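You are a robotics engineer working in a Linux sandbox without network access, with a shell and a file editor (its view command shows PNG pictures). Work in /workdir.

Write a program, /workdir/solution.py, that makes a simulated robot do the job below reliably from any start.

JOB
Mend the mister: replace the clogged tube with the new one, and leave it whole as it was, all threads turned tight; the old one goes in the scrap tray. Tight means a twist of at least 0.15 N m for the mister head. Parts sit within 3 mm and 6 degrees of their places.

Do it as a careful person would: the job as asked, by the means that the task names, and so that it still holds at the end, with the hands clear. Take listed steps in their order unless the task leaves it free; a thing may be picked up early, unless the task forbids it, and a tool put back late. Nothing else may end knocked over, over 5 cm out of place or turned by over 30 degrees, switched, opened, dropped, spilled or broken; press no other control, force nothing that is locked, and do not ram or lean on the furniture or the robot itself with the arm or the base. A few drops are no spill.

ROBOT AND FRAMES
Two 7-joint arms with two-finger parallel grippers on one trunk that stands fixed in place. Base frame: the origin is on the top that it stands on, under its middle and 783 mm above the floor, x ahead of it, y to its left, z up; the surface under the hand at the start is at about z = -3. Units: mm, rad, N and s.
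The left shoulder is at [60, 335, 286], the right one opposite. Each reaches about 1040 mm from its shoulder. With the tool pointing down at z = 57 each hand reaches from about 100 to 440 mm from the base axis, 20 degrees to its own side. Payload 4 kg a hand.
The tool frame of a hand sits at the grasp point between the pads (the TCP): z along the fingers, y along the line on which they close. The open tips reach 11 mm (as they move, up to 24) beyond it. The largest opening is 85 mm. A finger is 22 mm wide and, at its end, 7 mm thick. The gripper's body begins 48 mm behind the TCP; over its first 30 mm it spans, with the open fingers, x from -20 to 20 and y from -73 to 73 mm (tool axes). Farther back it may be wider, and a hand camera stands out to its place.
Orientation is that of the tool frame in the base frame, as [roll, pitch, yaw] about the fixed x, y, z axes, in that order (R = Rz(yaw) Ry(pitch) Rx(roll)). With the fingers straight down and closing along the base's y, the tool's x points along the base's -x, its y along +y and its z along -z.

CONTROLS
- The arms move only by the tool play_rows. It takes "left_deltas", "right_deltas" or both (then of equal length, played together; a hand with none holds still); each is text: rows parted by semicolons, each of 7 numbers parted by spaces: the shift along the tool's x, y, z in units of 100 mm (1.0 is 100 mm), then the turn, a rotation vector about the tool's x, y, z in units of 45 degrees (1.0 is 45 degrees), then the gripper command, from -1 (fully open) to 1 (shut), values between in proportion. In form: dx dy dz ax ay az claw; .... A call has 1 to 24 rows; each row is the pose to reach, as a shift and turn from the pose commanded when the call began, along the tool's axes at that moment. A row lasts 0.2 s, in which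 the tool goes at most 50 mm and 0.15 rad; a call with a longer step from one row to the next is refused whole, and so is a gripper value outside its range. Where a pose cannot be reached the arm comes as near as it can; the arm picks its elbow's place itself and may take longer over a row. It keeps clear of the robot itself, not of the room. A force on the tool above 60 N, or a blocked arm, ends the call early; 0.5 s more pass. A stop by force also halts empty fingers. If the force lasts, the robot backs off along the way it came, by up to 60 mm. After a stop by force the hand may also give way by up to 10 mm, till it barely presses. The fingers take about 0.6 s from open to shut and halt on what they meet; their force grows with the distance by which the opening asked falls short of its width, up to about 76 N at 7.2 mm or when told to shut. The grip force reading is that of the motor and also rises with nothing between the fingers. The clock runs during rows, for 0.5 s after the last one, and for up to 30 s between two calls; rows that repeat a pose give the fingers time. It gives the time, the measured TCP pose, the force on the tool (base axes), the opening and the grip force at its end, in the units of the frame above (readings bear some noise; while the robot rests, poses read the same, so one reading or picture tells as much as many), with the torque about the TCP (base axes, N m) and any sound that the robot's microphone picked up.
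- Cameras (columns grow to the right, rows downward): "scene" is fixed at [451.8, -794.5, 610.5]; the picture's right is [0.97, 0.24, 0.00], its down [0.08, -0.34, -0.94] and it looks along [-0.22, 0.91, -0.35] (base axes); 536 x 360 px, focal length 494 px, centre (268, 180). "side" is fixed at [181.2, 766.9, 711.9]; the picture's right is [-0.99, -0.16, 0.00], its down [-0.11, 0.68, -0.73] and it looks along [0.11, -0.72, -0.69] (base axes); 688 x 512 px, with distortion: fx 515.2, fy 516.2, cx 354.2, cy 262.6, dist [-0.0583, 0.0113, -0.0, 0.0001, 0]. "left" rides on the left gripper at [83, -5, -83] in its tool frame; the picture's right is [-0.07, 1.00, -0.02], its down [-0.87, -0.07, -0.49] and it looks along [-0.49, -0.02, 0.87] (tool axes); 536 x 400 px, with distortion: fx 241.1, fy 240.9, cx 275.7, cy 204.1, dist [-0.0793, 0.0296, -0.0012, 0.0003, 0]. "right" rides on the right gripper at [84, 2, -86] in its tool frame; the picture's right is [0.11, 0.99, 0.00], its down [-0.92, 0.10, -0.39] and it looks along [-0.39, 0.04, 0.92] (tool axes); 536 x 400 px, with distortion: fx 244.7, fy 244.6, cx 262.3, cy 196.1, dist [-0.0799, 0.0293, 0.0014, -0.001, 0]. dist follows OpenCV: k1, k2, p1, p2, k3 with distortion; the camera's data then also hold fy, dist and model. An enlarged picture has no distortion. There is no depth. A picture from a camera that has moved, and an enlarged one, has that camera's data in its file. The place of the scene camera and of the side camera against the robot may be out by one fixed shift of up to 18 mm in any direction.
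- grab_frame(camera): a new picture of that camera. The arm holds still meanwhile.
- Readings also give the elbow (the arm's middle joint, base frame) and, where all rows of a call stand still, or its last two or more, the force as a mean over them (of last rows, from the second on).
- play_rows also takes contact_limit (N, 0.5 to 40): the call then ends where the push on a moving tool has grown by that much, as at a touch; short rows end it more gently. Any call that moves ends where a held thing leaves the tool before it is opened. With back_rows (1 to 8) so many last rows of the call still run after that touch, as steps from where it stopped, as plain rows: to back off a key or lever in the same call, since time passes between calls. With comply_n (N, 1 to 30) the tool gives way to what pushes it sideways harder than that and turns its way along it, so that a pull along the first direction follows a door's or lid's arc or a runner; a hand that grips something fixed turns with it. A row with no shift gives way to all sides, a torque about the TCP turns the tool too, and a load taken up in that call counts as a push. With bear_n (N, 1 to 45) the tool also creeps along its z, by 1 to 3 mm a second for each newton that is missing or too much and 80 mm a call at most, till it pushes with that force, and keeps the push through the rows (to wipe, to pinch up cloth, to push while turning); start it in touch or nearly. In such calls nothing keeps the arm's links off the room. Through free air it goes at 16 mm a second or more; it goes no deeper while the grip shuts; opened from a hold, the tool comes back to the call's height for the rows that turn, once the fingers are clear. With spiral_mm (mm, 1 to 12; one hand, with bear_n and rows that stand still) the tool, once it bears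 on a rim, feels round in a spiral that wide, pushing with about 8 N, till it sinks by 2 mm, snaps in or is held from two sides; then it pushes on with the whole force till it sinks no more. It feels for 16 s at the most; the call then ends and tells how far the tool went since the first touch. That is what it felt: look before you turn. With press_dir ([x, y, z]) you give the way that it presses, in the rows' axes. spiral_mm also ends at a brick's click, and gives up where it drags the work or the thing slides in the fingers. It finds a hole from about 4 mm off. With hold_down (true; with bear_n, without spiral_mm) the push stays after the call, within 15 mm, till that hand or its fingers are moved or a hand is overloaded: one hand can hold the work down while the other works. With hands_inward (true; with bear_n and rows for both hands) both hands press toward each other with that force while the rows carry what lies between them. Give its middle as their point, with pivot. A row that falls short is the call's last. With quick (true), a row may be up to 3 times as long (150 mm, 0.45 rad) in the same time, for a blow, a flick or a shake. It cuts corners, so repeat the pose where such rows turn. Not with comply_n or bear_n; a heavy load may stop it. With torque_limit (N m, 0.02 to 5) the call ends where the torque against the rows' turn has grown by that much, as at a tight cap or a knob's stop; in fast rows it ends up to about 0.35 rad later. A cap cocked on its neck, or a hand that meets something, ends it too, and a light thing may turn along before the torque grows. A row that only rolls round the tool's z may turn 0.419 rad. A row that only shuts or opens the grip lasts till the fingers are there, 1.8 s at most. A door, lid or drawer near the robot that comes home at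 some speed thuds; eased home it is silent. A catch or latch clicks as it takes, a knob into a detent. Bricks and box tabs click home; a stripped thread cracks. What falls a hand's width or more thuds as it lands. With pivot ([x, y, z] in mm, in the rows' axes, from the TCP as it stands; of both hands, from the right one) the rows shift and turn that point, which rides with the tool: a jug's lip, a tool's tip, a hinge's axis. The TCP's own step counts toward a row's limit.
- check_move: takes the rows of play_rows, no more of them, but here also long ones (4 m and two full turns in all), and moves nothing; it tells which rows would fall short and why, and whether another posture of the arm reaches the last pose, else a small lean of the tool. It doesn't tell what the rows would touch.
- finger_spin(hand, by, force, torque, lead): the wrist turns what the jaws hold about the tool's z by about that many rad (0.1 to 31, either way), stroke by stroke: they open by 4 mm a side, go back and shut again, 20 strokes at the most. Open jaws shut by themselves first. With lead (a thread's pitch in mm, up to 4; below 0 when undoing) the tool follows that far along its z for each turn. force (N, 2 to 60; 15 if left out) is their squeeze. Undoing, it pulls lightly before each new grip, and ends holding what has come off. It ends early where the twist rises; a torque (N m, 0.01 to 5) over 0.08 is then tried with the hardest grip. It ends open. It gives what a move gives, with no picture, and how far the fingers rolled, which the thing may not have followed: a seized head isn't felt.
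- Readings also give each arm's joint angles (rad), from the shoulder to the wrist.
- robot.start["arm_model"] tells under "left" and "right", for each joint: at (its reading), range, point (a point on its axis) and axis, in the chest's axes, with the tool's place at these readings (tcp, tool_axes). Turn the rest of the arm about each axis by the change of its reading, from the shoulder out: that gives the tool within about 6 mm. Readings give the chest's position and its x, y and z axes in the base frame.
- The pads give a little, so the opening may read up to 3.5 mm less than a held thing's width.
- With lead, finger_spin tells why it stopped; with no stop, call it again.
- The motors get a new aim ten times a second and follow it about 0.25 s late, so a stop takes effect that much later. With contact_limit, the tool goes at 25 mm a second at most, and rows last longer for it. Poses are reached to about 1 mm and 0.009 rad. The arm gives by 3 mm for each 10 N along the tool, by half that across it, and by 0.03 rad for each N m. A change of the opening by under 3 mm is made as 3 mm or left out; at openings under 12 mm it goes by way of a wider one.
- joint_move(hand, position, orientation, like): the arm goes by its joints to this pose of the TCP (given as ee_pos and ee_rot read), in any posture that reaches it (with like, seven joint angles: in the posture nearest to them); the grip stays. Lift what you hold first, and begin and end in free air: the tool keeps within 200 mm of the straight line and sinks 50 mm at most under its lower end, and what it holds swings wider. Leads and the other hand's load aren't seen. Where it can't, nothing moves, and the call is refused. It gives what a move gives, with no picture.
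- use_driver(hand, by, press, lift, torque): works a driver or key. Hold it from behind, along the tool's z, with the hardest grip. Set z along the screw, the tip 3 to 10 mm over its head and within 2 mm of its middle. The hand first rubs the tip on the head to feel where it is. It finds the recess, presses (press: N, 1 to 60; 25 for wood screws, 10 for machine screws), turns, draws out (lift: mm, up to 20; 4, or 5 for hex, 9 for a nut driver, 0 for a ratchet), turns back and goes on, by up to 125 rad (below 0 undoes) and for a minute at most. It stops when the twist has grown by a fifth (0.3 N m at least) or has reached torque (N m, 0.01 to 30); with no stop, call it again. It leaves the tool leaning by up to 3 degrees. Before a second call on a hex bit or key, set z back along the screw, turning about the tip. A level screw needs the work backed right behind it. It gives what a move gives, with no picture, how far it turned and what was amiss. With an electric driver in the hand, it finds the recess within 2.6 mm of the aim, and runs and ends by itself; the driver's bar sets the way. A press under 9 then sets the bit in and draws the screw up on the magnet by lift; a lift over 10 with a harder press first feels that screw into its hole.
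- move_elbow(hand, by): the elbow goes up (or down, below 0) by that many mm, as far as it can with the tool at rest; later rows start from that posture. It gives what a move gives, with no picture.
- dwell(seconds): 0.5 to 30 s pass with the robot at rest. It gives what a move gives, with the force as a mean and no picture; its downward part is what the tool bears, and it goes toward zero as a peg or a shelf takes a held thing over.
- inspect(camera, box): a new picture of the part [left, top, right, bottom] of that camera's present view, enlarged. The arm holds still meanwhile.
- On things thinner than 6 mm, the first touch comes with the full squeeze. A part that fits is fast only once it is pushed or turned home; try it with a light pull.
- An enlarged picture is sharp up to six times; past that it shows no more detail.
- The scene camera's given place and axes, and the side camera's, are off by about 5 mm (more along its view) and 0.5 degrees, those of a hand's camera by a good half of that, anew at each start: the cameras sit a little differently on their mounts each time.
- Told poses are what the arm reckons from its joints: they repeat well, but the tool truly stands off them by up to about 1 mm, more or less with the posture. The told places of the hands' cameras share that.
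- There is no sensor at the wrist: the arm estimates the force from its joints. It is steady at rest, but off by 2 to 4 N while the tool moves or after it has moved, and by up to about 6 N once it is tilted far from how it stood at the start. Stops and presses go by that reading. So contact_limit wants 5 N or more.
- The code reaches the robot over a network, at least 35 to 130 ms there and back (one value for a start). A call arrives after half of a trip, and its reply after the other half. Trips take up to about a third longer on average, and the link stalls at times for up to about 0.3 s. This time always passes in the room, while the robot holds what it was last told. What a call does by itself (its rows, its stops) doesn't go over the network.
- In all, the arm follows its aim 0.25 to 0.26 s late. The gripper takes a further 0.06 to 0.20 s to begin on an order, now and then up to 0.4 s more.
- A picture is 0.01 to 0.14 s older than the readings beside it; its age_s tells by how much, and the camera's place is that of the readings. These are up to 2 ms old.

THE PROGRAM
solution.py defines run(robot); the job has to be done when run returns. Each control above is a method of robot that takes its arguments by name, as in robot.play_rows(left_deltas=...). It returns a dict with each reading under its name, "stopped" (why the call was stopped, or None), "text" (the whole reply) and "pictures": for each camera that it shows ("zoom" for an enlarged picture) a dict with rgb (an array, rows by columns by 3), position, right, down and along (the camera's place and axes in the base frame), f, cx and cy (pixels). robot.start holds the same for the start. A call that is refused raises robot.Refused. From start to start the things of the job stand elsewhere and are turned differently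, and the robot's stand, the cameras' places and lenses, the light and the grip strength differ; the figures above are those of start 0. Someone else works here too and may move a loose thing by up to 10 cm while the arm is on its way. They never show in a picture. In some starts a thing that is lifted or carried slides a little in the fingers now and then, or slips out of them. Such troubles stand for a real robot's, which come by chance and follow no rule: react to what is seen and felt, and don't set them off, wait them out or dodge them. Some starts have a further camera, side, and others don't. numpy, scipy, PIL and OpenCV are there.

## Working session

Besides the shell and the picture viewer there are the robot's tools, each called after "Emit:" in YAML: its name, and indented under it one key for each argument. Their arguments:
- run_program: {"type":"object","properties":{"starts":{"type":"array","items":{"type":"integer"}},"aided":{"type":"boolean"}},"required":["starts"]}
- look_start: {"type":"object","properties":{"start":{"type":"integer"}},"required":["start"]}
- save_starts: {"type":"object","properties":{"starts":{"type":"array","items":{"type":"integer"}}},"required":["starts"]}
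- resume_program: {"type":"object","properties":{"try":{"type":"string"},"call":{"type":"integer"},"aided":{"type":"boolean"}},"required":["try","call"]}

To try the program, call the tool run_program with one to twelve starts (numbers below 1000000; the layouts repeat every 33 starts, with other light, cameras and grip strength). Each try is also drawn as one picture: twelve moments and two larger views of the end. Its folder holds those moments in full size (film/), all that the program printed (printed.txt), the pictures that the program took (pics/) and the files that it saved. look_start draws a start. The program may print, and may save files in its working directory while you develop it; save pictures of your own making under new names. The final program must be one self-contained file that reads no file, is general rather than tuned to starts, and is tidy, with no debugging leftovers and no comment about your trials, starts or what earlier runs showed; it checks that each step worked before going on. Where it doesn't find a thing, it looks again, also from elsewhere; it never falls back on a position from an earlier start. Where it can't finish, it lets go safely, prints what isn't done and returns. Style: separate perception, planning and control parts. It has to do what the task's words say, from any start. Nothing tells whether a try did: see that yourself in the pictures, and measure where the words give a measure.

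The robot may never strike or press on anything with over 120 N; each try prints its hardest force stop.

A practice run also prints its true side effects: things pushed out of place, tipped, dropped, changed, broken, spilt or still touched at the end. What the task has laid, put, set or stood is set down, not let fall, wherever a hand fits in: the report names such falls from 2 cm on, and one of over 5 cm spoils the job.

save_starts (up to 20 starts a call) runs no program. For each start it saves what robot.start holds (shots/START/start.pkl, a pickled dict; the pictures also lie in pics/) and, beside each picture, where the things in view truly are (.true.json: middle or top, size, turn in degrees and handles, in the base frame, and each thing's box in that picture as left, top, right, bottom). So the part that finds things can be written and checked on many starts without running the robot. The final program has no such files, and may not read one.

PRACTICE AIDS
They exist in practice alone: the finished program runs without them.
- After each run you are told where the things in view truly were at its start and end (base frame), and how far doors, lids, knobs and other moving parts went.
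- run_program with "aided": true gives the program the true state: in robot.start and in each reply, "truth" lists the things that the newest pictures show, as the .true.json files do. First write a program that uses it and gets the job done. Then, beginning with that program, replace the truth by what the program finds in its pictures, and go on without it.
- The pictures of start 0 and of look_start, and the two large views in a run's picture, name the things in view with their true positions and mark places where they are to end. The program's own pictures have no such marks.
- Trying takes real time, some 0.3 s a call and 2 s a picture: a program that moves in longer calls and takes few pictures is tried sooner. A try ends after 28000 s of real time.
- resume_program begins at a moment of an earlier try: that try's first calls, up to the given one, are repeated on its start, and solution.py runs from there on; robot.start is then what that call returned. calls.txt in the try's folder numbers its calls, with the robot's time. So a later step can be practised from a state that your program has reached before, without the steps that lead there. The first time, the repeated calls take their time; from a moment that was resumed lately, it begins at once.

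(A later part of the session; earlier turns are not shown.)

```bash
cd /workdir; cat src/2_perception.py
```

```text
# ================================================================ perception

# The ranges of warmth, greenness and lightness of each colour, as logarithms against white.
COLOURS = {"white": ((-0.25, 0.12), (-0.04, 0.07), (-0.9, 9)),
           "green": ((-0.7, 0.15), (0.28, 9), (-9, 9)),
           "red": ((0.55, 9), (-9, -0.22), (-9, 9)),
           "tan": ((0.25, 0.9), (0, 0.22), (-1.4, 9)),
           "brown": ((0.25, 0.9), (-0.08, 0.16), (-2.2, 0)),
           "blue": ((-9, -0.8), (-0.1, 0.25), (-1.2, 9))}
COLOUR_SLACK = np.float32([0.12, 0.06, 0.3])
LEAST_EVIDENCE, CLEAR_EVIDENCE = 0.22, 0.38
TABLE_GRID = np.array(list(product(range(20, 660, 4), range(-260, 800, 4), [0.0])))


def tones(rgb):
    red, green, blue = np.moveaxis(np.log(rgb + 8), -1, 0)
    return np.stack([red - blue, green - (red + blue) / 2, (red + green + blue) / 3], -1)


def white_point(rgb):
    """The tone of a picture's light, nearly grey parts."""
    samples, white = tones(rgb[::4, ::4]).reshape(-1, 3), np.zeros(3)
    for slack in (0.35, 0.25, 0.15, 0.15):
        cast = (samples - white)[:, :2] / (slack, slack / 2)
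        white = np.average(samples, 0, np.exp(2 * samples[:, 2] - (cast ** 2).sum(1) / 2))
    return np.float32(white)


class View:
    """One picture from a hand's camera, in which points of the base frame can be looked up."""

    def __init__(self, picture, tool, balls):
        self.rgb = cv2.GaussianBlur(np.float32(picture["rgb"]), (0, 0), 0.7)
        self.eye, self.tool = np.array(picture["position"], float), tool
        self.axes = np.array([picture[axis] for axis in ("right", "down", "along")], float)
        self.focal = np.array([picture["f"], picture.get("fy", picture["f"])])
        self.centre = np.array([picture["cx"], picture["cy"]]) - 0.5
        self.distortion = picture.get("dist", np.zeros(5))
        self.white = np.zeros(3)
        self.balls = balls[np.linalg.norm(balls[:, :3] - self.eye, axis=1) > balls[:, 3] + 15]

    def calibrate(self, error, white):
        self.eye, self.white = self.eye + self.tool[:3, :3] @ error, np.float32(white)

    def pixels(self, points):
        """Where the points show, and which of them lie within the picture."""
        x, y, depth = np.moveaxis((points - self.eye) @ self.axes.T, -1, 0)
        x, y = (np.clip(value / np.maximum(depth, 1), -3, 3) for value in (x, y))
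        (k1, k2, p1, p2, k3), r2 = self.distortion, x * x + y * y
        radial = 1 + r2 * (k1 + r2 * (k2 + r2 * k3)) + 2 * (p1 * y + p2 * x)
        pixels = self.centre + self.focal * np.stack([x * radial + p2 * r2, y * radial + p1 * r2], -1)
        return pixels, (depth > 10) & (r2 < 4) & ((pixels > 1) & (pixels + 2 < self.rgb.shape[1::-1])).all(-1)

    def colours(self, points):
        """The colours seen at a table of points, and which of the points lie within the picture."""
        pixels, within = self.pixels(points)
        return cv2.remap(self.rgb, np.float32(pixels), None, cv2.INTER_LINEAR, borderMode=cv2.BORDER_REPLICATE), within

    def likeness(self, rgb, ranges):
        """From 0 to 1: how well colours of this picture lie within ranges of tone."""
        tone, ranges = tones(rgb) - self.white, np.float32(ranges)
        return np.exp(-(tone - np.clip(tone, ranges[..., 0], ranges[..., 1])) ** 2 @ COLOUR_SLACK ** -2 / 2)

    def border(self, inner, outer, ranges):
        """How clearly each inner point shows a thing's colour, and the outer point that goes with it something else."""
        (inside, within), (outside, _) = self.colours(inner), self.colours(outer)
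        contrast = 5 * np.linalg.norm(inside - outside, axis=-1) / (inside.mean(-1) + 40)
        return within * edge_strength(contrast, self.likeness(inside, ranges), self.likeness(outside, ranges))

    def entry(self, planes, points):
        """Where the lines of sight to the points enter a solid, as shares of their lengths; infinite where they miss it."""
        closing = (points - self.eye) @ planes[:, :3].T + 1e-9
        share = -(planes @ (*self.eye, 1)) / closing
        first, last = np.where(closing < 0, share, 0).max(1), np.where(closing > 0, share, np.inf).min(1)
        return np.where(first < last, first, np.inf)

    def sees(self, points, solids):
        """Which of the points lie within the picture, and behind neither a hand nor one of the solids."""
        rays, centres = points - self.eye, self.balls[:, :3] - self.eye
        along = unit(rays) @ centres.T
        overlap = along ** 2 + (self.balls[:, 3] + 1.5) ** 2 - (centres ** 2).sum(1)
        blocked = (overlap > 0) & (along > 0) & (along - np.sqrt(np.abs(overlap)) < np.linalg.norm(rays, axis=1)[:, None])
        seen = self.pixels(points)[1] & ~blocked.any(1)
        for planes in solids:
            seen[seen] = self.entry(planes, points[seen]) > 1
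        return seen


def mounting_error(view, opening):
    """How far a hand's camera sits from its told place, in tool axes, found from the light sides of the finger pads."""
    inner, outer, near, far = 1.2, 7.5, 2.5, 37.5
    marks = [(y, back, outward, 0, y == inner or back > 14)
             for back in np.linspace(6, 35, 15) for y, outward in ((inner, -1), (outer, 1))]
    marks += [(y, back, 0, outward, False)
              for y in np.linspace(inner + 1, outer - 1, 8) for back, outward in ((near, 1.8), (far, -1.3))]
    marks = np.array([(11, side * (opening / 2 + y), finger_reach(opening) - back, 0, side * dy, dz, darker)
                      for y, back, dy, dz, darker in marks for side in (-1, 1)])
    points, outward, darker_outside = marks[:, :3], marks[:, 3:6], marks[:, 6] > 0
    error, grid = np.zeros(3), np.array(list(product(range(-8, 9), repeat=3)))
    for step, span in ((1.1, 1.0), (0.25, 0.5), (0.06, 0.4)):
        errors = error + grid * step
        inside, outside = (np.log(view.colours(place(view.tool, points + way * outward - errors[:, None]))[0].mean(-1) + 15)
                           for way in (-span, span))
        contrast = np.where(darker_outside, inside - outside, np.abs(inside - outside))
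        error = errors[np.tanh(contrast / 0.4).sum(1).argmax()]
    return error


def outline(thing, view, others=None):
    """The points of a thing's outline, with their outward normals, colours and weights; long straight runs weigh less.

    Given the solids of the other things, only those points that the view shows.
    """
    parts, solids, turn = [], thing.solids(), thing.pose[:3, :3]
    eye = (view.eye - thing.position) @ turn / thing.scale
    for piece in thing.shape.pieces:
        facing = [((piece.points - eye) * normal).sum(1) for normal in piece.normals]
        rim = facing[0] * facing[1] < 0
        points = place(thing.pose, piece.points[rim] * thing.scale)
        normals = np.cross(piece.tangents[rim] @ turn.T, unit(points - view.eye))
        normals *= np.sign((normals @ turn * sum(piece.normals)[rim]).sum(1, keepdims=True))
        beside = points + 0.8 * unit(normals)
        seen = (np.linalg.norm(normals, axis=1) > 0.1) & (others is None or view.sees(beside, others))
        for other, planes in zip(thing.shape.pieces, solids):
            if other is not piece:
                seen &= view.entry(planes, beside) > (9 if other.colour == piece.colour else 1)
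        parts.append((points[seen], normals[seen], np.tile(COLOURS[piece.colour], (seen.sum(), 1, 1))))
    points, normals, colours = (np.concatenate(part) for part in zip(*parts))
    lengths, normals = 1.5 * np.linalg.norm(normals, axis=1), unit(normals)
    heights = normals @ points.T
    in_line = (normals @ normals.T > 0.97) & (np.abs(heights - np.diag(heights)[:, None]) < 1.5)
    return points, normals, colours, lengths / np.sqrt(1 + in_line @ lengths / 8)


def edge_strength(contrast, inside, outside):
    """From 0 to 1: how like a thing's edge a step of this contrast is, given how its two sides match the thing's colour."""
    return contrast ** 2 / (contrast ** 2 + 1) * (0.2 + 0.8 * inside) * (1 - 0.5 * outside)


def edges_across(view, points, normals, colours, pixel, reach):
    """The four likeliest edges along each normal: how far out they lie, in mm, and how like that colour's edge they are."""
    step = np.maximum(0.7 * pixel, reach / 18)[:, None]
    line = points[:, None] + (step * np.arange(-21, 22))[..., None] * normals[:, None]
    aside = np.cross(normals, unit(points - view.eye))[:, None] * pixel[:, None, None]
    rgb, within = (np.mean(part, 0) for part in zip(*(view.colours(line + k * aside) for k in (-1.3, 0, 1.3))))
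    like = view.likeness(rgb, colours[:, None])
    change = np.linalg.norm(rgb[:, 3:-1] - rgb[:, 1:-3], axis=-1)
    before, here, after = change[:, :-2], change[:, 1:-1], change[:, 2:]
    inside, outside = np.maximum(like[:, :-6], like[:, 1:-5]), np.minimum(like[:, 5:-1], like[:, 6:])
    strength = edge_strength(12 * here / (rgb[:, 3:-3].mean(-1) + 40), inside, outside)
    strength *= (here > before) & (here >= after) & (within[:, 3:-3] == 1)
    places = step * (np.arange(-18, 19) + np.clip((after - before) / np.maximum(2 * here - before - after, 1e-6), -1, 1) / 2)
    best = np.argsort(-strength * np.exp(-(places / reach[:, None]) ** 2), axis=1)[:, :4]
    return np.take_along_axis(places, best, 1), np.take_along_axis(strength, best, 1)


class Guess(Thing):
    """A pose that a thing may have, to be fitted to the pictures.

    `doubt` gives the spreads of three shifts, three turns (in degrees) and the scale, about the `pivot` frame.
    After the fit, `support` is the share of the outline that lies on fitting edges, and `seen` its length in pixels.
    """

    def __init__(self, thing, where, doubt, pivot=None):
        super().__init__(thing.name, thing.shape, thing.scale, where)
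        self.pivot = pose(self.balls(where)[:, :3].mean(0)) if pivot is None else pivot
        self.doubt = np.array([*doubt[:3], *np.radians(doubt[3:6]), *[doubt[6]] * np.size(thing.scale)])
        self.support = self.seen = 0.0

    @property
    def evidence(self):
        """The support, less what so short an outline might have by chance."""
        return self.support - 1.5 / np.sqrt(self.seen + 1)

    def measure(self, views, others, state, share):
        """For the outline's points: their rates of change with the state, their edges, their pixel sizes and lengths."""
        parts, count = [], len(self.doubt)
        for k, view in enumerate(views):
            points, normals, colours, lengths = outline(self, view, others)
            if len(points) < 5:
                continue
            pixel = (points - view.eye) @ view.axes[2] / view.focal[0]
            stretch = (normals @ self.pose[:3, :3]) * ((points - self.position) @ self.pose[:3, :3])
            moves = [normals @ self.pivot[:3, :3], np.cross(points - self.pivot[:3, 3], normals) @ self.pivot[:3, :3],
                     stretch if np.ndim(self.scale) else stretch.sum(1, keepdims=True)]
            rates, own = np.zeros((len(points), len(state))), slice(count + 3 * k, count + 3 * k + 3)
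            rates[:, :count] = np.hstack(moves) * self.doubt
            rates[:, own] = normals * (0.3 + 0.005 * np.linalg.norm(points.mean(0) - view.tool[:3, 3]))
            points = points + normals * (rates[:, own] @ state[own])[:, None]
            reach = np.maximum(2.5 * share * np.linalg.norm(rates, axis=1), 3 * pixel + 1)
            parts.append((rates, *edges_across(view, points, normals, colours, pixel, reach), pixel, lengths, reach))
        return [np.concatenate(part) for part in zip(*parts)]

    def fit(self, views, others):
        """Move to where the outline best lies on edges.  Each view may be off by a little, too."""
        state, random = np.zeros(len(self.doubt) + 3 * len(views)), np.random.default_rng(0)
        for share in (1, 0.4, 0.15, 0):
            measured = self.measure(views, others, state, share)
            if not measured:
                self.support = self.seen = 0.0
                return self
            rates, places, strengths, pixel, lengths, reach = measured
            sharp = np.hypot(0.9 * pixel, 0.5)
            weights = lengths / sharp

            def matches(steps, blur):
                misses = (places - (steps @ rates.T)[..., None]) / blur[:, None]
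                return strengths / (1 + misses ** 2 / 4) ** 2

            def ranked(steps, blur):
                return steps[np.argsort(((state + steps) ** 2).sum(1) / 2 - 0.3 * matches(steps, blur).max(-1) @ weights)]

            steps = random.normal(0, 1, (300 if share else 1, len(state))) * share * (np.arange(len(state)) < len(self.doubt))
            steps = np.vstack([0 * state, ranked(steps * rates.any(0), np.maximum(sharp, reach / 8))[:6]])
            for blur in np.maximum(sharp, np.outer([1 / 8, 1 / 8, 1 / 12, 1 / 16, 0, 0], reach)):
                found = matches(steps, blur)
                targets = np.take_along_axis(places[None], found.argmax(-1)[..., None], -1)
                pulls = rates.T * (0.3 * found.max(-1) * weights / blur ** 2)[:, None]
                steps = np.linalg.solve(pulls @ rates + np.eye(len(state)), pulls @ targets - state[:, None])[..., 0]
            step = ranked(steps, sharp)[0]
            state += step
            change = step[:len(self.doubt)] * self.doubt
            self.pose = self.pivot @ pose(change[:3], change[3:6]) @ np.linalg.inv(self.pivot) @ self.pose
            self.pivot = self.pivot @ pose(change[:3])
            self.scale = self.scale * (1 + change[6:].reshape(np.shape(self.scale)))
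            self.support, self.seen = np.average(matches(step, 1.3 * sharp).max(-1), weights=weights), weights.sum()
        return self


def search_table(thing, turn, table, view, others):
    """The few likeliest poses of a thing that rests anywhere on the table, turned like this and then any way round."""
    shape, mark = thing.shape, thing.shape.mark
    rest = turn @ pose(-mark.middle * thing.scale)
    spots = TABLE_GRID + Z * (table + thing.depth(rest))
    spots = spots[view.sees(spots, [])]
    yaws = [0.0]
    if tilt_of(turn) or not shape.round:
        yaws = np.arange(72) * TURN / 72
        ring = lathe((np.ptp(place(turn, mark.corners), axis=0)[:2].min() / 2 + 9, 0))[::2]
        salience = view.border(spots[:, None], spots[:, None] + ring, COLOURS[mark.colour]).mean(1)
        spots = spots[np.argsort(-salience)[:4000]]
        spots = spots[view.sees(spots, others)][:2000]
    rays = spots - view.eye
    bearings = np.tile(np.eye(4), (len(spots), 1, 1))
    bearings[:, :3] = np.dstack([Rotation.from_rotvec(np.outer(azimuth_of(rays.T), Z)).as_matrix(), spots])
    slants = np.round(np.arccos(-unit(rays)[:, 2]) / 0.2)
    scores, poses = [np.zeros(0)], [np.zeros((0, 4, 4))]
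    for slant, yaw in product(np.unique(slants), yaws):
        alike = bearings[slants == slant] @ pose(turn=Z * yaw) @ rest
        typical = alike[np.argsort(np.linalg.norm(rays[slants == slant], axis=1))[len(alike) // 2]]
        points, normals, colours, weights = outline(Thing(thing.name, shape, thing.scale, typical), view)
        run = weights.cumsum()
        some = np.searchsorted(run, np.linspace(0, run[-1], 48))
        inner, outer = (place(alike @ np.linalg.inv(typical), (points + out * normals)[some]) for out in (-2.5, 4))
        scores.append(view.border(inner, outer, colours[some]).mean(1))
        poses.append(alike)
    chosen = []
    for where in np.concatenate(poses)[np.argsort(-np.concatenate(scores))[:600]]:
        if len(chosen) < 3 and all(cdist(thing.balls(where), thing.balls(other)).min(1).max() > 20 for other in chosen):
            chosen.append(where)
    return chosen


class Eyes:
    """Keeps the scene up to date from the cameras of the two hands."""

    def __init__(self, link, scene, left, right):
        self.link, self.scene, self.hands = link, scene, (left, right)
        self.calibrations = {left: [], right: []}
        self.views, self.readings, self.found = [], None, {}

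    def look(self):
        """Take new pictures, unless nothing has been done since the last ones."""
        if self.readings is self.link.readings:
            return
        self.views, self.found = [], {}
        balls = np.vstack([hand.balls for hand in self.hands])
        for hand, calibrations in self.calibrations.items():
            view = View(self.link.call("grab_frame", camera=hand.side)["pictures"][hand.side], hand.pose, balls)
            if hand.width > 80 or not calibrations:
                calibrations.append([mounting_error(view, hand.width), white_point(view.rgb)])
            view.calibrate(*np.median(calibrations, 0))
            self.views.append(view)
        self.readings = self.link.readings

    def riders(self, stand):
        """The things that stand on, or lie in, the bottle, holder or tray."""
        scene = self.scene
        parts = [part for part in scene.known() if part in scene.parts and part is not self.hands[0].held]
        if stand.pose is None or stand in scene.parts:
            return []
        return [part for part in parts if (scene.in_tray(part) if stand is scene.tray else scene.on_axis(part, stand))]

    def solids_but(self, *things):
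        return [planes for other in self.scene.known() if other not in (*things, self.scene.tray) for planes in other.solids()]

    def best_of(self, thing, guesses):
        """Fit the guesses, each with the thing's riders moved along, and give the best."""
        riders = self.riders(thing)
        others = self.solids_but(thing, *riders)
        for guess in guesses:
            back = thing.pose @ np.linalg.inv(guess.pose) if riders else None
            guess.fit(self.views, others + [planes @ back for rider in riders for planes in rider.solids()])
        return max(guesses + [Guess(thing, np.eye(4), np.zeros(7))], key=lambda guess: guess.evidence)

    def believe(self, thing, guess):
        """Take a guess for the truth; a free thing that leans no more than the fit may err stands upright."""
        where = guess.upright() if tilt_of(guess.pose) < 0.06 and thing is not self.hands[0].held else guess.pose
        for rider in self.riders(thing):
            rider.pose = where @ np.linalg.inv(thing.pose) @ rider.pose
        thing.pose, thing.scale = where, guess.scale
        for hand in self.hands:
            if hand.held is thing:
                hand.take(thing)

    def expected(self, thing):
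        """Guesses for a thing where it was, and where it belongs."""
        scene, guesses = self.scene, []
        if thing.pose is not None:
            tilt = 3 if thing in scene.parts else 0
            guesses.append(Guess(thing, thing.pose, (4, 4, thing.height_doubt, tilt, tilt, 6, 0)))
        for stand, seat, lean in scene.seats(thing):
            turned = spins(stand.at_height(seat + 1), 1 if thing.shape.round else 15)
            guesses += [Guess(thing, where, (2, 2, 3.5, lean, lean, 8, 0), stand.at_height(NECK_TOP)) for where in turned]
        return guesses

    def elsewhere(self, thing):
        """Guesses for a thing anywhere on the table."""
        scene, others = self.scene, self.solids_but(thing, *self.riders(thing))
        size = 0.04 if not scene.known() or thing is scene.tray and thing.pose is None else 0
        return [Guess(thing, where, (6, 6, 2 if scene.known() else 4, *[6 * bool(tilt_of(turn))] * 2, 8, size))
                for turn in thing.shape.rests for where in search_table(thing, turn, scene.table, self.views[0], others)]

    def find(self, thing, wanted):
        """Find a thing in the present pictures.  One that isn't wanted is followed only if it has plainly moved."""
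        if not self.found.get(thing, False) and (wanted or thing not in self.found):
            guesses = self.expected(thing)
            guess = self.best_of(thing, guesses[:1])
            if guess.evidence < CLEAR_EVIDENCE or thing.pose is None:
                gone = guess.seen > 100 and guess.support < 0.3
                if wanted or gone:
                    guess = max(guess, self.best_of(thing, guesses[1:]), key=lambda guess: guess.evidence)
                if (wanted or gone) and guess.evidence < CLEAR_EVIDENCE and thing is not self.hands[1].held:
                    other = self.best_of(thing, self.elsewhere(thing))
                    if other.evidence > max(guess.evidence, LEAST_EVIDENCE) + 0.05:
                        guess = other
            self.found[thing] = wanted and guess.evidence > LEAST_EVIDENCE
            if self.found[thing] or guess.evidence > CLEAR_EVIDENCE and thing.shift_to(guess.pose) > 7:
                self.believe(thing, guess)
        return self.found[thing]

    def measure_mister(self):
        """Settle the common scale and the table's height from the bottle and the head in the present pictures."""
        scene = self.scene
        things = scene.bottle, scene.head
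        for size in (0.04, 0.04, 0.03, 0):
            guesses = [self.best_of(thing, [Guess(thing, thing.pose, (4, 4, 4, 0, 0, 6, size))]) for thing in things]
            for thing, guess in zip(things, guesses):
                thing.pose = guess.pose
            scene.scale = float(np.mean([guess.scale for guess in guesses]))
        scene.table = scene.bottle.position[2]

    def align_bottle(self, tube):
        """Take the bottle's pose from a tube seated in it: that shows the height better than the bottle's own outline."""
        if self.scene.on_axis(tube, self.scene.bottle):
            self.scene.bottle.pose = tube.upright() @ pose(-Z * TUBE_SEAT * tube.scale)
            self.hands[1].take(self.scene.bottle)

    def locate(self, thing):
        """Look for a thing, and see to it that the others still stand where they did.  Tells whether it was found."""
        self.look()
        for other in self.scene.known():
            if other is not thing and other is not self.hands[0].held and other not in self.scene.tubes:
                self.find(other, wanted=False)
        return self.find(thing, wanted=True)

    def check_grasp(self, hand):
        """See how the held thing sits between the pads; it may have slid along them."""
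        self.look()
        thing, pads = hand.held, hand.pose @ pose(Z * (finger_reach(hand.width) - 8))
        steady = self.best_of(thing, [Guess(thing, thing.pose, (2.5, 0.7, 2.5, 0.8, 1, 0.8, 0), pads)])
        swung = self.best_of(thing, [Guess(thing, pads @ pose(turn=Y * slip) @ np.linalg.inv(pads) @ thing.pose,
                                           (4, 0.7, 4, 1.5, 6, 1.5, 0), pads) for slip in (0, -0.25, 0.25, -0.5, 0.5)])
        guess = swung if swung.evidence > steady.evidence + 0.05 * (thing.shift_to(steady.pose) < 3) else steady
        if guess.evidence > LEAST_EVIDENCE:
            self.believe(thing, guess)

    def map_table(self):
        """Note the spots among the things of the job, and how far each is from being bare and dark."""
        self.look()
        scene, view = self.scene, self.views[0]
        far, side = np.max([thing.position[:2] for thing in scene.known()], 0)
        spots = np.array(list(product(np.arange(130, far + 50, 15), np.arange(scene.bottle.position[1], side + 15, 15), [scene.table])))
        around = spots[:, None] + lathe((20, 0), (45, 0))[::3]
        hidden = ~view.sees(around.reshape(-1, 3), self.solids_but()).reshape(len(spots), -1)
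        light = view.likeness(view.colours(around)[0], ((-9, 9), (-9, 9), (-0.2, 9)))
        scene.spots, scene.spot_flaws = spots, np.where(hidden, 0.5, light).mean(1)
```

```bash
cd /workdir; cat src/3_planning.py
```

```text
# ================================================================== planning

LOW_CLUTTER, TALL_CLUTTER, UNSEEN_HEIGHT = 30.0, 100.0, 205.0
WANTED_GAP, TRAVEL_GAP = 25.0, 15.0
HOVER = 65.0
HEAD_OPENING, STUB_OPENING, LAY_OPENING = 48.0, 32.0, 24.0
ROW_JOINT_STEP = 0.18  # a joint keeps up with this much in a row; beyond it the elbow swings out instead
LOOKOUT = np.array([290.0, 260.0, 0.0])
# Leans of the hand against a part's axis, in degrees, with their costs; below 0 its camera sees little of a tube.
LAYING_LEANS = {38: 0, 50: 0, 65: 0, 90: 0, 115: 1, -38: 2.5, -50: 2.5, -65: 2.5, -90: 2.5, -115: 3.5}
FITTING_LEANS = {0: 0, 20: 0.5, 40: 1.5, 60: 3, 75: 4, 90: 5, -20: 4, -40: 5, -60: 6, -75: 7}
HEAD_LEANS = {0: 0, 22: 10, -22: 10, 45: 14, -45: 14}


class Arm:
    """The kinematics of one arm.  All methods work on stacks of postures."""

    def __init__(self, start, side):
        model = start["arm_model"][side]
        chest = frame(start["chest position"], *np.array(start["chest axes"])[1:])
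        self.zero = np.array(model["at"])
        self.low, self.high = np.array(model["range"]).T
        self.points = place(chest, np.array(model["point"]))
        self.axes = unit(np.array(model["axis"]) @ chest[:3, :3].T)
        tool_turn = Rotation.from_matrix(np.array(model["tool_axes"]).T).as_rotvec()
        self.tool = chest @ pose(model["tcp"], tool_turn)
        self.skews = [np.cross(np.eye(3), axis) for axis in self.axes]
        self.shoulder = self.points[1]
        self.column = np.array([(*self.points[0, :2], z, 52) for z in range(15, 230, 30)] + [(*self.shoulder, 72)])

    def forward(self, q):
        """The tool poses, and a point on each joint's axis, and the axes."""
        moved = np.tile(np.eye(4), (len(q), 1, 1))
        points, axes = [], []
        for angle, point, axis, skew in zip((q - self.zero).T[..., None, None], self.points, self.axes, self.skews):
            points.append(moved[:, :3, :3] @ point + moved[:, :3, 3])
            axes.append(moved[:, :3, :3] @ axis)
            moved[:, :3, :3] = moved[:, :3, :3] @ (np.eye(3) + np.sin(angle) * skew + (1 - np.cos(angle)) * (skew @ skew))
            moved[:, :3, 3] = points[-1] - moved[:, :3, :3] @ point
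        return moved @ self.tool, np.stack(points, 1), np.stack(axes, 1)

    def solve(self, goals, q, steps, free=np.ones(7)):
        """Least-motion steps toward the goals; gives the postures and which of them got there."""
        for _ in range(steps):
            tools, points, axes = self.forward(q)
            turns = Rotation.from_matrix(goals[:, :3, :3] @ tools[:, :3, :3].transpose(0, 2, 1)).as_rotvec()
            error = np.hstack([(goals[:, :3, 3] - tools[:, :3, 3]) / 300, turns])
            rates = np.concatenate([np.cross(axes, tools[:, None, :3, 3] - points) / 300, axes], 2) * free[:, None]
            step = (rates @ np.linalg.solve(rates.transpose(0, 2, 1) @ rates + 1e-3 * np.eye(6), error[..., None]))[..., 0]
            q = q + step / np.maximum(1, np.abs(step).max(1, keepdims=True) / 0.6)
        return q, np.linalg.norm(error, axis=1) < 4e-3

    def margin(self, q):
        """How far each joint is from the nearer end of its range."""
        return np.minimum(q - self.low, self.high - q)

    def postures(self, goals):
        """Elbow-up postures that reach the goals, and the index of the goal that each one reaches."""
        wrists = goals[:, :3, 3] - goals[:, :3, 2] * np.linalg.norm(self.tool[:3, 3] - self.points[5])
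        heading = azimuth_of((wrists - self.shoulder).T) * self.axes[0, 2]
        q = np.tile([0, 0.6, 0, 1.8, 0, 0.8, 0], (len(goals), 1))
        q[:, 0] = heading
        held_swing = np.array([1, 1, 0, 1, 1, 1, 1.0])
        turned = self.forward(q)[0]
        turned[:, :3, :3] = goals[:, :3, :3]
        turned[:, :3, 3] = self.forward(q)[1][:, 5] + goals[:, :3, 3] - wrists
        q = self.solve(turned, q, 10, np.array([0, 0, 0, 0, 1, 1, 1.0]))[0]
        q = self.solve(goals, q, 8, held_swing)[0]
        flipped = q * [1, 1, 1, 1, 1, -1, 1] + [0, 0, 0, 0, np.pi, 0, np.pi]
        q = np.vstack([wrist + swing * np.eye(7)[2] for wrist in (q, flipped) for swing in (0, -0.3, 0.3, -0.7, 0.7)])
        index = np.arange(len(q)) % len(goals)
        q, reached = self.solve(goals[index], q, 8, held_swing)
        q = (q + np.pi) % TURN - np.pi
        reached &= self.margin(q).min(1) > 0.01
        return q[reached], index[reached]

    def follow(self, q, routes):
        """The postures that rows take from q along the routes, and which routes can be followed."""
        trail, possible = [], np.ones(len(q), bool)
        for goals in routes.transpose(1, 0, 2, 3):
            q, reached = self.solve(goals, q, 4)
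            possible &= reached & (self.margin(q).min(1) > 0.01)
            trail.append(q)
        return np.stack(trail, 1), possible

    def links(self, points):
        """Ball centres along the upper arm and the forearm."""
        upper = np.linspace(points[:, 1], points[:, 3], 9, axis=1)[:, 1:]
        return upper, np.linspace(points[:, 3], points[:, 5], 8, axis=1)[:, 1:]


class Room:
    """The space that the arms may use: over the table, around the things of the job."""

    MAST = np.array([(0, 0, 30, 55), (0, 0, 85, 55), (55, 0, 110, 38), (-60, 0, 110, 40)]
                    + [(30 - 0.24 * z, 0, z, 30) for z in range(150, 800, 50)], float)

    def __init__(self, scene, left_start):
        self.scene, self.unseen, self.far = scene, UNSEEN_HEIGHT, np.inf
        self.left_corner = np.array([170, max(left_start[1, 3], LOOKOUT[1]) + 130])
        self.right_corner = np.array([0.0, 0.0])
        self.random = np.random.default_rng(0)

    def enclose(self):
        """Bound the space by the things: a wall, furniture at the left or piles at the right may stand just beyond."""
        scene, self.unseen = self.scene, -np.inf
        bottle, tray = scene.bottle.position, scene.tray.balls(scene.tray.pose)
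        self.far = max(thing.position[0] for thing in scene.known()) + 270
        self.left_corner = np.array([min(170, tray[:, 0].mean()), max(tray[:, 1].max() + 35, scene.holder.position[1] + 75)])
        self.right_corner = np.array([max(360, bottle[0] + 55), bottle[1] - 175])

    def admit(self, thing):
        """Widen the space to a thing that now stands near or beyond its bounds."""
        if (thing.position[:2] > self.left_corner - (0, 60)).all():
            self.left_corner[1] = thing.position[1] + 60

    def gaps(self, centres, radii, floor):
        """The least gaps of stacks of balls to the table and to the three bounds."""
        x, y, z = np.moveaxis(centres, -1, 0)
        height = z - self.scene.table
        below = height - np.maximum(floor, self.unseen)
        left = box_distance([self.left_corner[0] - x, self.left_corner[1] - y])
        right = box_distance([self.right_corner[0] - x, y - self.right_corner[1], height - TALL_CLUTTER])
        return [(gap - radii).min(1) for gap in (below, right, left, self.far - x)]


def box_distance(outside):
    """The signed distance from a box, given how far a point lies outside each of its faces."""
    return np.linalg.norm(np.maximum(outside, 0), axis=0) + np.minimum(np.max(outside, axis=0), 0)


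class Planner:
    """Chooses poses and ways for one hand, with its load, while all else stands still.

    The hand may come closer to the things by `graze` than the balls that cover them allow.
    """

    def __init__(self, room, hand, other, opening=None, ignore=(), load=None, graze=0.0):
        self.room, self.arm, self.q = room, hand.arm, hand.q
        opening = hand.width if opening is None else opening
        thing, grasp = load or (hand.held, hand.grasp)
        low = [finger_balls(opening)] + ([thing.balls(grasp)] if thing else [])
        self.balls = np.vstack([gripper_balls(opening)] + low)
        rising = np.interp(-self.balls[:, 2], (30, 120), (0, LOW_CLUTTER))
        self.floor = np.where(np.arange(len(self.balls)) < len(gripper_balls(opening)), rising, -8.0)
        links = np.hstack(other.arm.links(other.arm.forward(other.q[None])[1]))[0]
        self.groups = [np.vstack([other.balls, np.column_stack([links, np.full(len(links), 50)])]),
                       np.vstack([Room.MAST, hand.arm.column, other.arm.column])]
        self.groups += [t.balls(t.pose) - (0, 0, 0, graze) for t in room.scene.known() if t not in (thing, *ignore)]

    def ball_gaps(self, centres, radii, floor, groups):
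        gaps = self.room.gaps(centres, radii, floor)
        for group in groups:
            nearest = [(cdist(part, group[:, :3]) - group[:, 3]).min(1)
                       for part in np.array_split(centres.reshape(-1, 3), 1 + centres.size // 12000)]
            gaps.append((np.concatenate(nearest).reshape(len(centres), -1) - radii).min(1))
        return np.stack(gaps, 1)

    def hand_gaps(self, tools):
        """For each tool pose, the hand's gap to each kind of obstacle."""
        return self.ball_gaps(place(tools, self.balls[:, :3]), self.balls[:, 3], self.floor, self.groups)

    def link_gaps(self, q):
        """For each posture, the gaps of the arm's links to the obstacles and to its own hand."""
        tools, points, _ = self.arm.forward(q)
        upper, fore = self.arm.links(points)
        balls = self.balls[self.balls[:, 3] > 4]
        own = np.linalg.norm(place(tools, balls[:, :3])[:, None] - upper[:, :5, None], axis=-1) - balls[:, 3] - 50
        return np.hstack([self.ball_gaps(fore, 48, LOW_CLUTTER, self.groups),
                          self.ball_gaps(upper, 50, TALL_CLUTTER, self.groups[:1]), own.min((1, 2))[:, None]])

    def gaps(self, q):
        return np.hstack([self.hand_gaps(self.arm.forward(q)[0]), self.link_gaps(q)])

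    @staticmethod
    def crowding(gaps, count):
        """The cost of the narrowest gaps along each of so many routes; infinite for a collision."""
        gaps = gaps.reshape(count, -1, gaps.shape[1]).min(1)
        cost = 6 * (np.maximum(0, 1 - gaps / WANTED_GAP) ** 3).sum(1)
        return np.where(gaps.min(1) > 0, cost, np.inf)

    def rate(self, choices, wrist=None, most=80):
        """The whole cost of each (route of tool poses, cost) choice, and the best posture in which to begin it.

        `wrist` is a wish for the angle of the last joint.
        """
        if not choices:
            return np.array([np.inf]), self.q[None]
        routes = np.array([with_stages(route) for route, _ in choices])
        base = [cost for _, cost in choices] + self.crowding(self.hand_gaps(routes.reshape(-1, 4, 4)), len(routes))
        costs, postures = np.full(len(routes), np.inf), np.zeros((len(routes), 7))
        order = np.argsort(base)[:np.isfinite(base).sum()]
        for first in range(0, len(order), most):
            batch = order[first:first + most]
            if base[batch[0]] > costs.min():
                break
            q, index = self.arm.postures(routes[batch, 0])
            near, reached = self.arm.solve(routes[batch, 0], np.tile(self.q, (len(batch), 1)), 4)
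            q, index = np.vstack([q, near[reached]]), np.concatenate([batch[index], batch[reached]])
            if not len(q):
                continue
            trail, possible = self.arm.follow(q, routes[index])
            cost = base[index] + self.crowding(self.link_gaps(trail.reshape(-1, 7)), len(q))
            cost += np.interp(self.arm.margin(trail).min(1), (0, 0.05, 0.15, 0.3), (7, 2.1, 0.7, 0)).sum(1)
            cost += 1.2 * (trail[..., 2] ** 2).max(1) + np.abs(q - self.q) @ [0.3, 0.3, 0.3, 0.3, 0.3, 0.3, 0.1]
            if wrist is not None:
                cost += 0.8 * np.abs(q[:, 6] - wrist)
            for k in np.flatnonzero(possible):
                if cost[k] < costs[index[k]]:
                    costs[index[k]], postures[index[k]] = cost[k], q[k]
        return costs, postures

    def best(self, choices, wrist=None):
        """The few best routes that differ in posture, each with the posture in which to begin it."""
        choices = list(choices)
        costs, postures = self.rate(choices, wrist)
        for _ in range(3):
            k = costs.argmin()
            if np.isfinite(costs[k]):
                yield np.array(choices[k][0]), postures[k]
            costs[np.abs(postures - postures[k]).max(1) < 0.5] = np.inf

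    def gaps_to_keep(self, goal):
        """The gaps to keep on a way to the goal: the travel gap, or less where its ends have less."""
        return np.minimum(TRAVEL_GAP, self.gaps(np.array([self.q, goal])).min(0) - 2)

    def detours(self, goal, count, spread):
        """Random postures between the present one and the goal, with the tool raised and drawn to the middle."""
        random = self.room.random
        share = np.clip(random.uniform(-0.2, 1.2, (count, 1)), 0, 1)
        q = self.q + (goal - self.q) * share + random.normal(0, spread, (count, 7)) * random.uniform(0, 1, (count, 1))
        tools = self.arm.forward(q)[0]
        middle = LOOKOUT + Z * (self.room.scene.table + 370) + random.normal(0, 70, (count, 3))
        return self.arm.solve(shifted(tools, (middle - tools[:, :3, 3]) * random.uniform(0, 1, (count, 3))), q, 5)[0]

    def way(self, goal):
        """Postures from the present one to the goal, with a clear joint move between each two, or None."""
        keep = self.gaps_to_keep(goal)
        for count, spread in ((0, 0), (80, 0.3), (160, 0.7), (240, 1.2)):
            nodes = np.array([self.q, goal])
            if count:
                extra = self.detours(goal, count, spread)
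                nodes = np.vstack([nodes, extra[(self.arm.margin(extra).min(1) > 0.08) & (self.gaps(extra) > keep + 3).all(1)]])
            lengths = cdist(nodes, nodes, w=[1, 2, 1, 1.5, 0.7, 0.7, 0.15]) ** (1 + spread) + 0.3
            checked = set()
            for _ in range(250):
                distance, previous = dijkstra(lengths, indices=1, return_predecessors=True)
                if np.isinf(distance[0]):
                    break
                chain = [0]
                while chain[-1] != 1:
                    chain.append(previous[chain[-1]])
                for a, b in zip(chain, chain[1:]):
                    if (a, b) not in checked and not (self.gaps(joint_line(nodes[a], nodes[b], 0.06)) > keep).all():
                        lengths[a, b] = lengths[b, a] = 0
                        break
                    checked.add((a, b))
                else:
                    return nodes[chain]
        return None

    def as_rows(self, way, route):
        """The way as tool poses for rows, or None where rows would leave the arm worse placed for the route."""
        dense = np.vstack([joint_line(a, b, 0.01) for a, b in zip(way, way[1:])])
        tools = self.arm.forward(dense)[0]
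        rows = [tools[0]]
        for tool, following in zip(tools[1:], tools[2:]):
            distance, angle = apart(rows[-1], following)
            if distance > 32 or angle > 0.12:
                rows.append(tool)
        rows = np.array(rows[1:] + [tools[-1]])
        (trail,), (possible,) = self.arm.follow(self.q[None], rows[None])
        ends = np.array([way[-1], trail[-1]])
        (meant, onward), _ = self.arm.follow(ends, np.array([with_stages(route)] * 2))
        margin = np.minimum(0.2, self.arm.margin(np.vstack([way, meant])).min(0) - 0.02)
        roomy = (self.arm.margin(np.vstack([trail, onward])) > margin).all()
        alike = np.abs(trail[-1] - way[-1]).max() < 0.15
        smooth = np.abs(np.diff(np.vstack([self.q, trail]), axis=0)).max() < ROW_JOINT_STEP
        clear = (self.gaps(trail) > self.gaps_to_keep(way[-1]) - 2).all()
        return rows if possible and roomy and alike and smooth and clear else None


def joint_line(start, end, step):
    return np.linspace(start, end, 2 + int(np.abs(end - start).max() / step))


def with_stages(route):
    """A route with two more poses between each two of its own."""
    legs = [(start, *offset(start, end)) for start, end in zip(route, route[1:])]
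    return [route[0]] + [start @ pose(shift * k / 3, turn * k / 3) for start, shift, turn in legs for k in (1, 2, 3)]


def strokes(route, sense):
    """Choices that end a route with a turn about its own z in this sense: half a turn, or less if it must be."""
    for angle in np.radians([180, 120, 60]):
        yield route + [route[-1] @ pose(turn=Z * sense * part) for part in (angle / 2, angle)], 6 * (np.pi - angle)


def stroke_angle(route):
    return apart(route[1], route[-1])[1] if len(route) > 2 else 0.0


def for_tool(choices, grasp):
    """The choices that a function gives for a thing held in this grasp, as routes of the tool."""
    return [(np.array(route) @ np.linalg.inv(grasp), cost) for route, cost in choices(grasp)]


def on_tool_axis(grasp):
    """Whether a thing in this grasp hangs straight under the tool, so that a roll turns it about its own axis."""
    return bool(np.hypot(*grasp[:2, 3]) < 2.5 and tilt_of(grasp) > np.pi - 0.04)


def stands(thing):
    return tilt_of(thing.pose) < 0.55


def from_above(tool):
    return tool[2, 2] < -0.35


def right_lookout(table):
    """Choices for the right hand to look along the table, ready to go for the bottle."""
    return [([pointing((300, y, table + 305), np.radians(100), np.radians(25))], -y / 100) for y in (-40, -90, -140)]


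def lookouts(position, table, load):
    """Sets of choices for the left hand to look down on a position, and on the table around."""
    centre = position * (1, 1, 0)
    sets = []
    for shift, height in (((0, 0), 335), ((0, 110), 335), ((-70, 0), 290), ((0, -130), 335), ((90, 0), 290)):
        spot = centre + (*shift, table + height + (60 if load else 0))
        sets.append([([pointing(spot + near * unit(LOOKOUT - centre), azimuth, np.pi / 2)], 4 * abs(azimuth) + near / 20)
                     for azimuth in np.radians(np.arange(-90, 91, 30)) for near in (0, 50, 100)])
    return sets


def bottle_grips(bottle):
    """Side grips on the bottle, so nearly level that the nozzle can swing past the hand's camera."""
    height = min(74, BOTTLE_WALL_TOP * bottle.scale - 3)
    for azimuth, dip in product(np.radians(np.arange(55, 141, 5)), np.radians([12, 14, 16])):
        if 6 + 80 * np.cos(dip) - 100 * np.sin(dip) > min(NOZZLE_REACH * bottle.scale + 7, 63):
            grip = pointing(bottle.position + Z * height - 6 * level(azimuth), azimuth, dip)
            yield [shifted(grip, 8 * Z - HOVER * level(azimuth)), grip], abs(backed(grip, 300)[0, 3] - 240) / 100 + 10 * dip


def shroud_grips(head, leans):
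    """Grips on the head's flat sides, over its axis, for these leans with their costs.  A grip is a tool pose in the thing's frame."""
    for side, (lean, cost) in product((-1, 1), leans.items()):
        pads = frame(Z * ((HEAD_HEIGHT - 21) * head.scale + 8), side * Y, -Z) @ pose(turn=Y * np.radians(lean))
        yield backed(pads, finger_reach(HEAD_WIDTH) - 8), cost


def collar_grips(head):
    """Grips on the collar of a head that has fallen over, past its trigger."""
    for side, lean in product(np.radians([90, 180, 270]), np.radians([65, 80, 95, 110, 125, 140, 160, 180])):
        pads = frame(Z * 11 * head.scale, level(side + np.pi / 2), -level(side) * np.sin(lean) - Z * np.cos(lean))
        for grip in spins(backed(pads, finger_reach(2 * COLLAR_RADIUS) - 8), 2):
            yield grip, 0.0


def head_grips(head):
    return shroud_grips(head, HEAD_LEANS) if stands(head) else collar_grips(head)


def stub_grips(tube, leans):
    """Grips on a tube's stub; a positive lean turns the camera toward its tip."""
    for lean, cost in zip(np.radians(list(leans)), leans.values()):
        tips = Z * (FLANGE_TOP * tube.scale + 3.0 + 11 * abs(np.sin(lean))) - X * 5 * np.sin(lean)
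        yield backed(frame(tips, -Y, -Z * np.cos(lean) - X * np.sin(lean)), finger_reach(2 * STUB_RADIUS)), cost


def filter_grips(tube):
    """Grips on the filter of a lying tube, with the lower corners of the finger tips."""
    for lean in np.radians([60, 90, 120, -60, -90, -120]):
        corner = frame(Z * 7 * tube.scale - X * 4 * np.sign(lean), -Y, -Z * np.cos(lean) - X * np.sin(lean))
        yield backed(corner @ pose(X * 11 * np.sin(2 * lean)), finger_reach(2 * FILTER_RADIUS)), 3 + 4 * abs(np.cos(lean))


def rescue_grips(part):
    """All grips on a fallen part."""
    return [*stub_grips(part, {0: 0, **LAYING_LEANS}), *filter_grips(part)] if part.shape.round else head_grips(part)


def grip_sizes(part):
    """The opening with which to come to a part, and its width between the fingers."""
    if part.shape.round:
        return STUB_OPENING, 2 * STUB_RADIUS * part.scale
    return HEAD_OPENING, (HEAD_WIDTH if stands(part) else 2 * COLLAR_RADIUS) * part.scale


def picks(thing, grips):
    """Routes that take a thing from above, in one of these grips, and lift it clear."""
    drawn_out = thing.pose[:3, 2] * (NECK_TOP - TUBE_SEAT + 18) * thing.scale
    lift = drawn_out if thing.shape.round and stands(thing) else Z * HOVER
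    for spin, (grip, cost) in product(spins(thing.pose, 24 if thing.shape.round else 1), grips):
        tool = spin @ grip
        if np.isfinite(cost) and from_above(tool):
            yield [backed(tool, HOVER), tool, shifted(tool, lift)], cost


def head_strokes(head, sense):
    """Routes that take the head along its axis and turn it."""
    for grip, _ in shroud_grips(head, {0: 0}):
        yield from strokes([head.pose @ backed(grip, HOVER), head.pose @ grip], sense)


def open_places(scene, thing, grasp):
    """Routes for a thing down onto bare table, upright if it can be, away from where the hand has still to work."""
    others = np.vstack([other.balls(other.pose)[:, :2] for other in (scene.holder, scene.tray)])
    spots = scene.spots
    room = cdist(spots[:, :2], others).min(1)
    from_bottle = np.linalg.norm(spots - scene.bottle.position, axis=1)
    costs = (np.maximum(0, 170 - room) / 45) ** 2 + (np.maximum(0, 110 - from_bottle) / 25) ** 2 + from_bottle / 150
    costs += 4 * scene.spot_flaws
    shape = thing.shape
    for turn, cost in zip(shape.rests, shape.rest_costs):
        rest = turn @ pose(-Z * shape.mark.middle[2] * thing.scale)
        rest = min(spins(rest, 72 if shape.round else 1), key=lambda spin: spin[2, :3] @ grasp[2, :3])
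        if np.isfinite(cost) and from_above(rest @ np.linalg.inv(grasp)):
            for k, where in product(np.argsort(costs)[:120], spins(pose(Z * thing.depth(rest)), 8) @ rest):
                top_inward = np.sin(tilt_of(rest)) - where[0, 2]
                yield [shifted(where, spots[k] + 45 * Z), shifted(where, spots[k])], costs[k] + cost + 3 * top_inward


def tray_lays(tray, tube, grasp):
    """Routes for a tube down into the tray, tip first and nearly level, with the hand above it."""
    room, length = TRAY_SIZE[0] * tray.scale[0] - 2 * TRAY_WALL, TUBE_LENGTH * tube.scale
    hand_up = pose(turn=-Z * azimuth_of(-grasp[2, :3]))
    for end, slope, roll in product((0, np.pi), np.radians([5, 8, 11, 14, 18]), np.radians([0, -15, 15, -30, 30])):
        heading = level(azimuth_of(tray.pose[:3, 0]) + end)
        tip = tray.position - heading * (room / 2 - min(10, (room - length) / 2))
        tip += Z * (TRAY_FLOOR + FILTER_RADIUS * tube.scale + 2)
        lay = frame(tip, np.cross(heading, Z), heading * np.cos(slope) + Z * np.sin(slope)) @ pose(turn=Z * roll) @ hand_up
        yield [shifted(lay, HOVER * Z), lay], 60 * slope ** 2 + abs(roll)


def insertions(bottle, above, seat):
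    """Routes down the bottle's axis from one nominal height to another, any way round."""
    return [([start, end], 0.0) for start, end in zip(spins(bottle.at_height(above), 24), spins(bottle.at_height(seat), 24))]


def tube_insertions(bottle, grasp):
    return insertions(bottle, NECK_TOP + 14, TUBE_SEAT)


def head_insertions(bottle, grasp):
    """Routes for the head onto the neck, with its first stroke if the grasp allows that."""
    choices = insertions(bottle, TUBE_SEAT + TUBE_LENGTH + 10, THREAD_START)
    return [choice for route, _ in choices for choice in strokes(route, -1)] if on_tool_axis(grasp) else choices
```

```bash
cd /workdir; cat src/4_control.py
```

```text
# =================================================================== control

FULL_OPENING = 85.0


class Link:
    """The robot, with its newest readings."""

    def __init__(self, robot):
        self.robot, self.readings = robot, robot.start

    def call(self, control, **arguments):
        try:
            reply = getattr(self.robot, control)(**arguments)
        except self.robot.Refused as refusal:
            raise Refusal(f"{control} was refused: {refusal}") from refusal
        if "left_ee_pos" in reply:
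            self.readings = reply
        return reply


class Hand:
    """Moves one hand and keeps track of what it holds."""

    def __init__(self, link, side):
        self.link, self.side = link, side
        self.arm = Arm(link.robot.start, side)
        self.aim = self.pose
        self.opening = self.width
        self.held = self.grasp = None

    def reading(self, name):
        return np.array(self.link.readings[f"{self.side}_{name}"], float)

    @property
    def pose(self):
        return pose(self.reading("ee_pos"), Rotation.from_euler("xyz", self.reading("ee_rot")).as_rotvec())

    @property
    def height(self):
        return self.reading("ee_pos")[2]

    @property
    def q(self):
        return self.reading("joint angles")

    @property
    def width(self):
        return float(self.reading("grip_width"))

    @property
    def twist(self):
        """The moment on the tool about the upright: above 0 where it is turning something in from above."""
        return self.reading("moment")[2]

    @property
    def balls(self):
        balls = np.vstack([gripper_balls(self.width), finger_balls(self.width)])
        return np.column_stack([place(self.pose, balls[:, :3]), balls[:, 3]])

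    def take(self, thing):
        """Note that the hand holds the thing, as that stands now."""
        self.held, self.grasp = thing, np.linalg.inv(self.pose) @ thing.pose

    def carry_along(self):
        """Move the held thing's pose along with the hand, or report that it is gone."""
        thing = self.held
        if thing:
            thing.pose = self.pose @ self.grasp
            if self.width < 3:
                self.held = self.grasp = thing.pose = None
                raise Trouble(f"the {thing.name} slipped out of the fingers")

    def follow(self, poses, **limits):
        """Play the poses as rows.  Tells whether one of the limits ended them early."""
        for first in range(0, len(poses), 24):
            part = poses[first:first + 24]
            claw = np.clip(1 - 2 * self.opening / FULL_OPENING, -1, 1)
            rows = [(*shift / 100, *turn / (np.pi / 4), claw) for shift, turn in (offset(self.aim, p) for p in part)]
            text = "; ".join(" ".join(f"{value:.5f}" for value in row) for row in rows)
            reply = self.link.call("play_rows", **{f"{self.side}_deltas": text}, **limits)
            stopped = reply["stopped"] or ("out of reach" if "out of reach" in reply["text"] else None)
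            self.aim = self.pose if stopped else part[-1]
            self.carry_along()
            if stopped and (not limits or "blocked" in stopped):
                raise Trouble(f"the {self.side} arm was stopped ({stopped})")
            if stopped:
                return True
        return False

    def move(self, goal, step=25.0):
        """Go straight to a pose through free air."""
        self.follow(straight(self.aim, goal, step))

    def feel(self, goal, step=5.0, force=8.0):
        """Go straight toward a pose and stop at a touch.  Tells whether it stopped."""
        return self.follow(straight(self.aim, goal, step, 0.04), contact_limit=force)

    def settle(self, goal):
        """Go to a pose in free air, and take out what the measured pose then lacks."""
        self.move(goal)
        distance, angle = apart(self.pose, goal)
        if distance > 0.8 or angle > 0.012:
            self.aim = self.pose
            self.move(goal)

    def return_to(self, goal):
        """Go back to a pose from which the hand has given way."""
        distance, angle = apart(self.pose, goal)
        if distance > 1.2 or angle > 0.015:
            self.aim = self.pose
            self.move(goal, step=3)
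        self.carry_along()

    def roll(self, angle, step, pitch=0.0, **limits):
        """Roll about the tool's z, advancing like a screw of this pitch."""
        count = int(abs(angle) / step) + 1
        angles = np.linspace(0, angle, count + 1)[1:]
        return self.follow([self.aim @ pose(Z * pitch * a / TURN, Z * a) for a in angles], **limits)

    def feel_round(self, force):
        """Bear down on a rim and feel round in a spiral until the held thing sinks in."""
        self.follow([self.aim] * 3, bear_n=force, spiral_mm=5, press_dir=(-self.aim[2, :3]).tolist())
        self.aim = self.pose

    def set_opening(self, opening):
        if abs(opening - self.opening) > 1:
            self.opening = opening
            self.follow([self.aim] * 3)

    def release(self, opening):
        self.held = self.grasp = None
        self.set_opening(opening)

    def swing(self, goal):
        """Go by the joints to a posture, in stretches that stay near a straight line and that the robot accepts."""
        line = joint_line(self.q, goal, 0.05)
        tools = self.arm.forward(line)[0]
        track = tools[:, :3, 3]
        bulge = np.linalg.norm(track - np.linspace(track[0], track[-1], len(track)), axis=1).max()
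        if bulge < 120 and track[:, 2].min() > track[[0, -1], 2].min() - 30:
            try:
                return self.move_joints(tools[-1], goal)
            except Refusal:
                if len(line) < 8:
                    raise
        self.swing(line[len(line) // 2])
        return self.swing(goal)

    def move_joints(self, tool, posture):
        reply = self.link.call("joint_move", hand=self.side, position=tool[:3, 3].tolist(), like=posture.tolist(),
                               orientation=Rotation.from_matrix(tool[:3, :3]).as_euler("xyz").tolist())
        self.aim = self.pose if reply["stopped"] else tool
        self.carry_along()
        if reply["stopped"]:
            raise Trouble(f"the {self.side} arm was stopped ({reply['stopped']})")

    def travel(self, way, rows):
        """Go along a way of postures: by these rows, or by the joints where there are none."""
        if rows is None:
            for posture in way[1:]:
                self.swing(posture)
        else:
            self.follow(rows)
```

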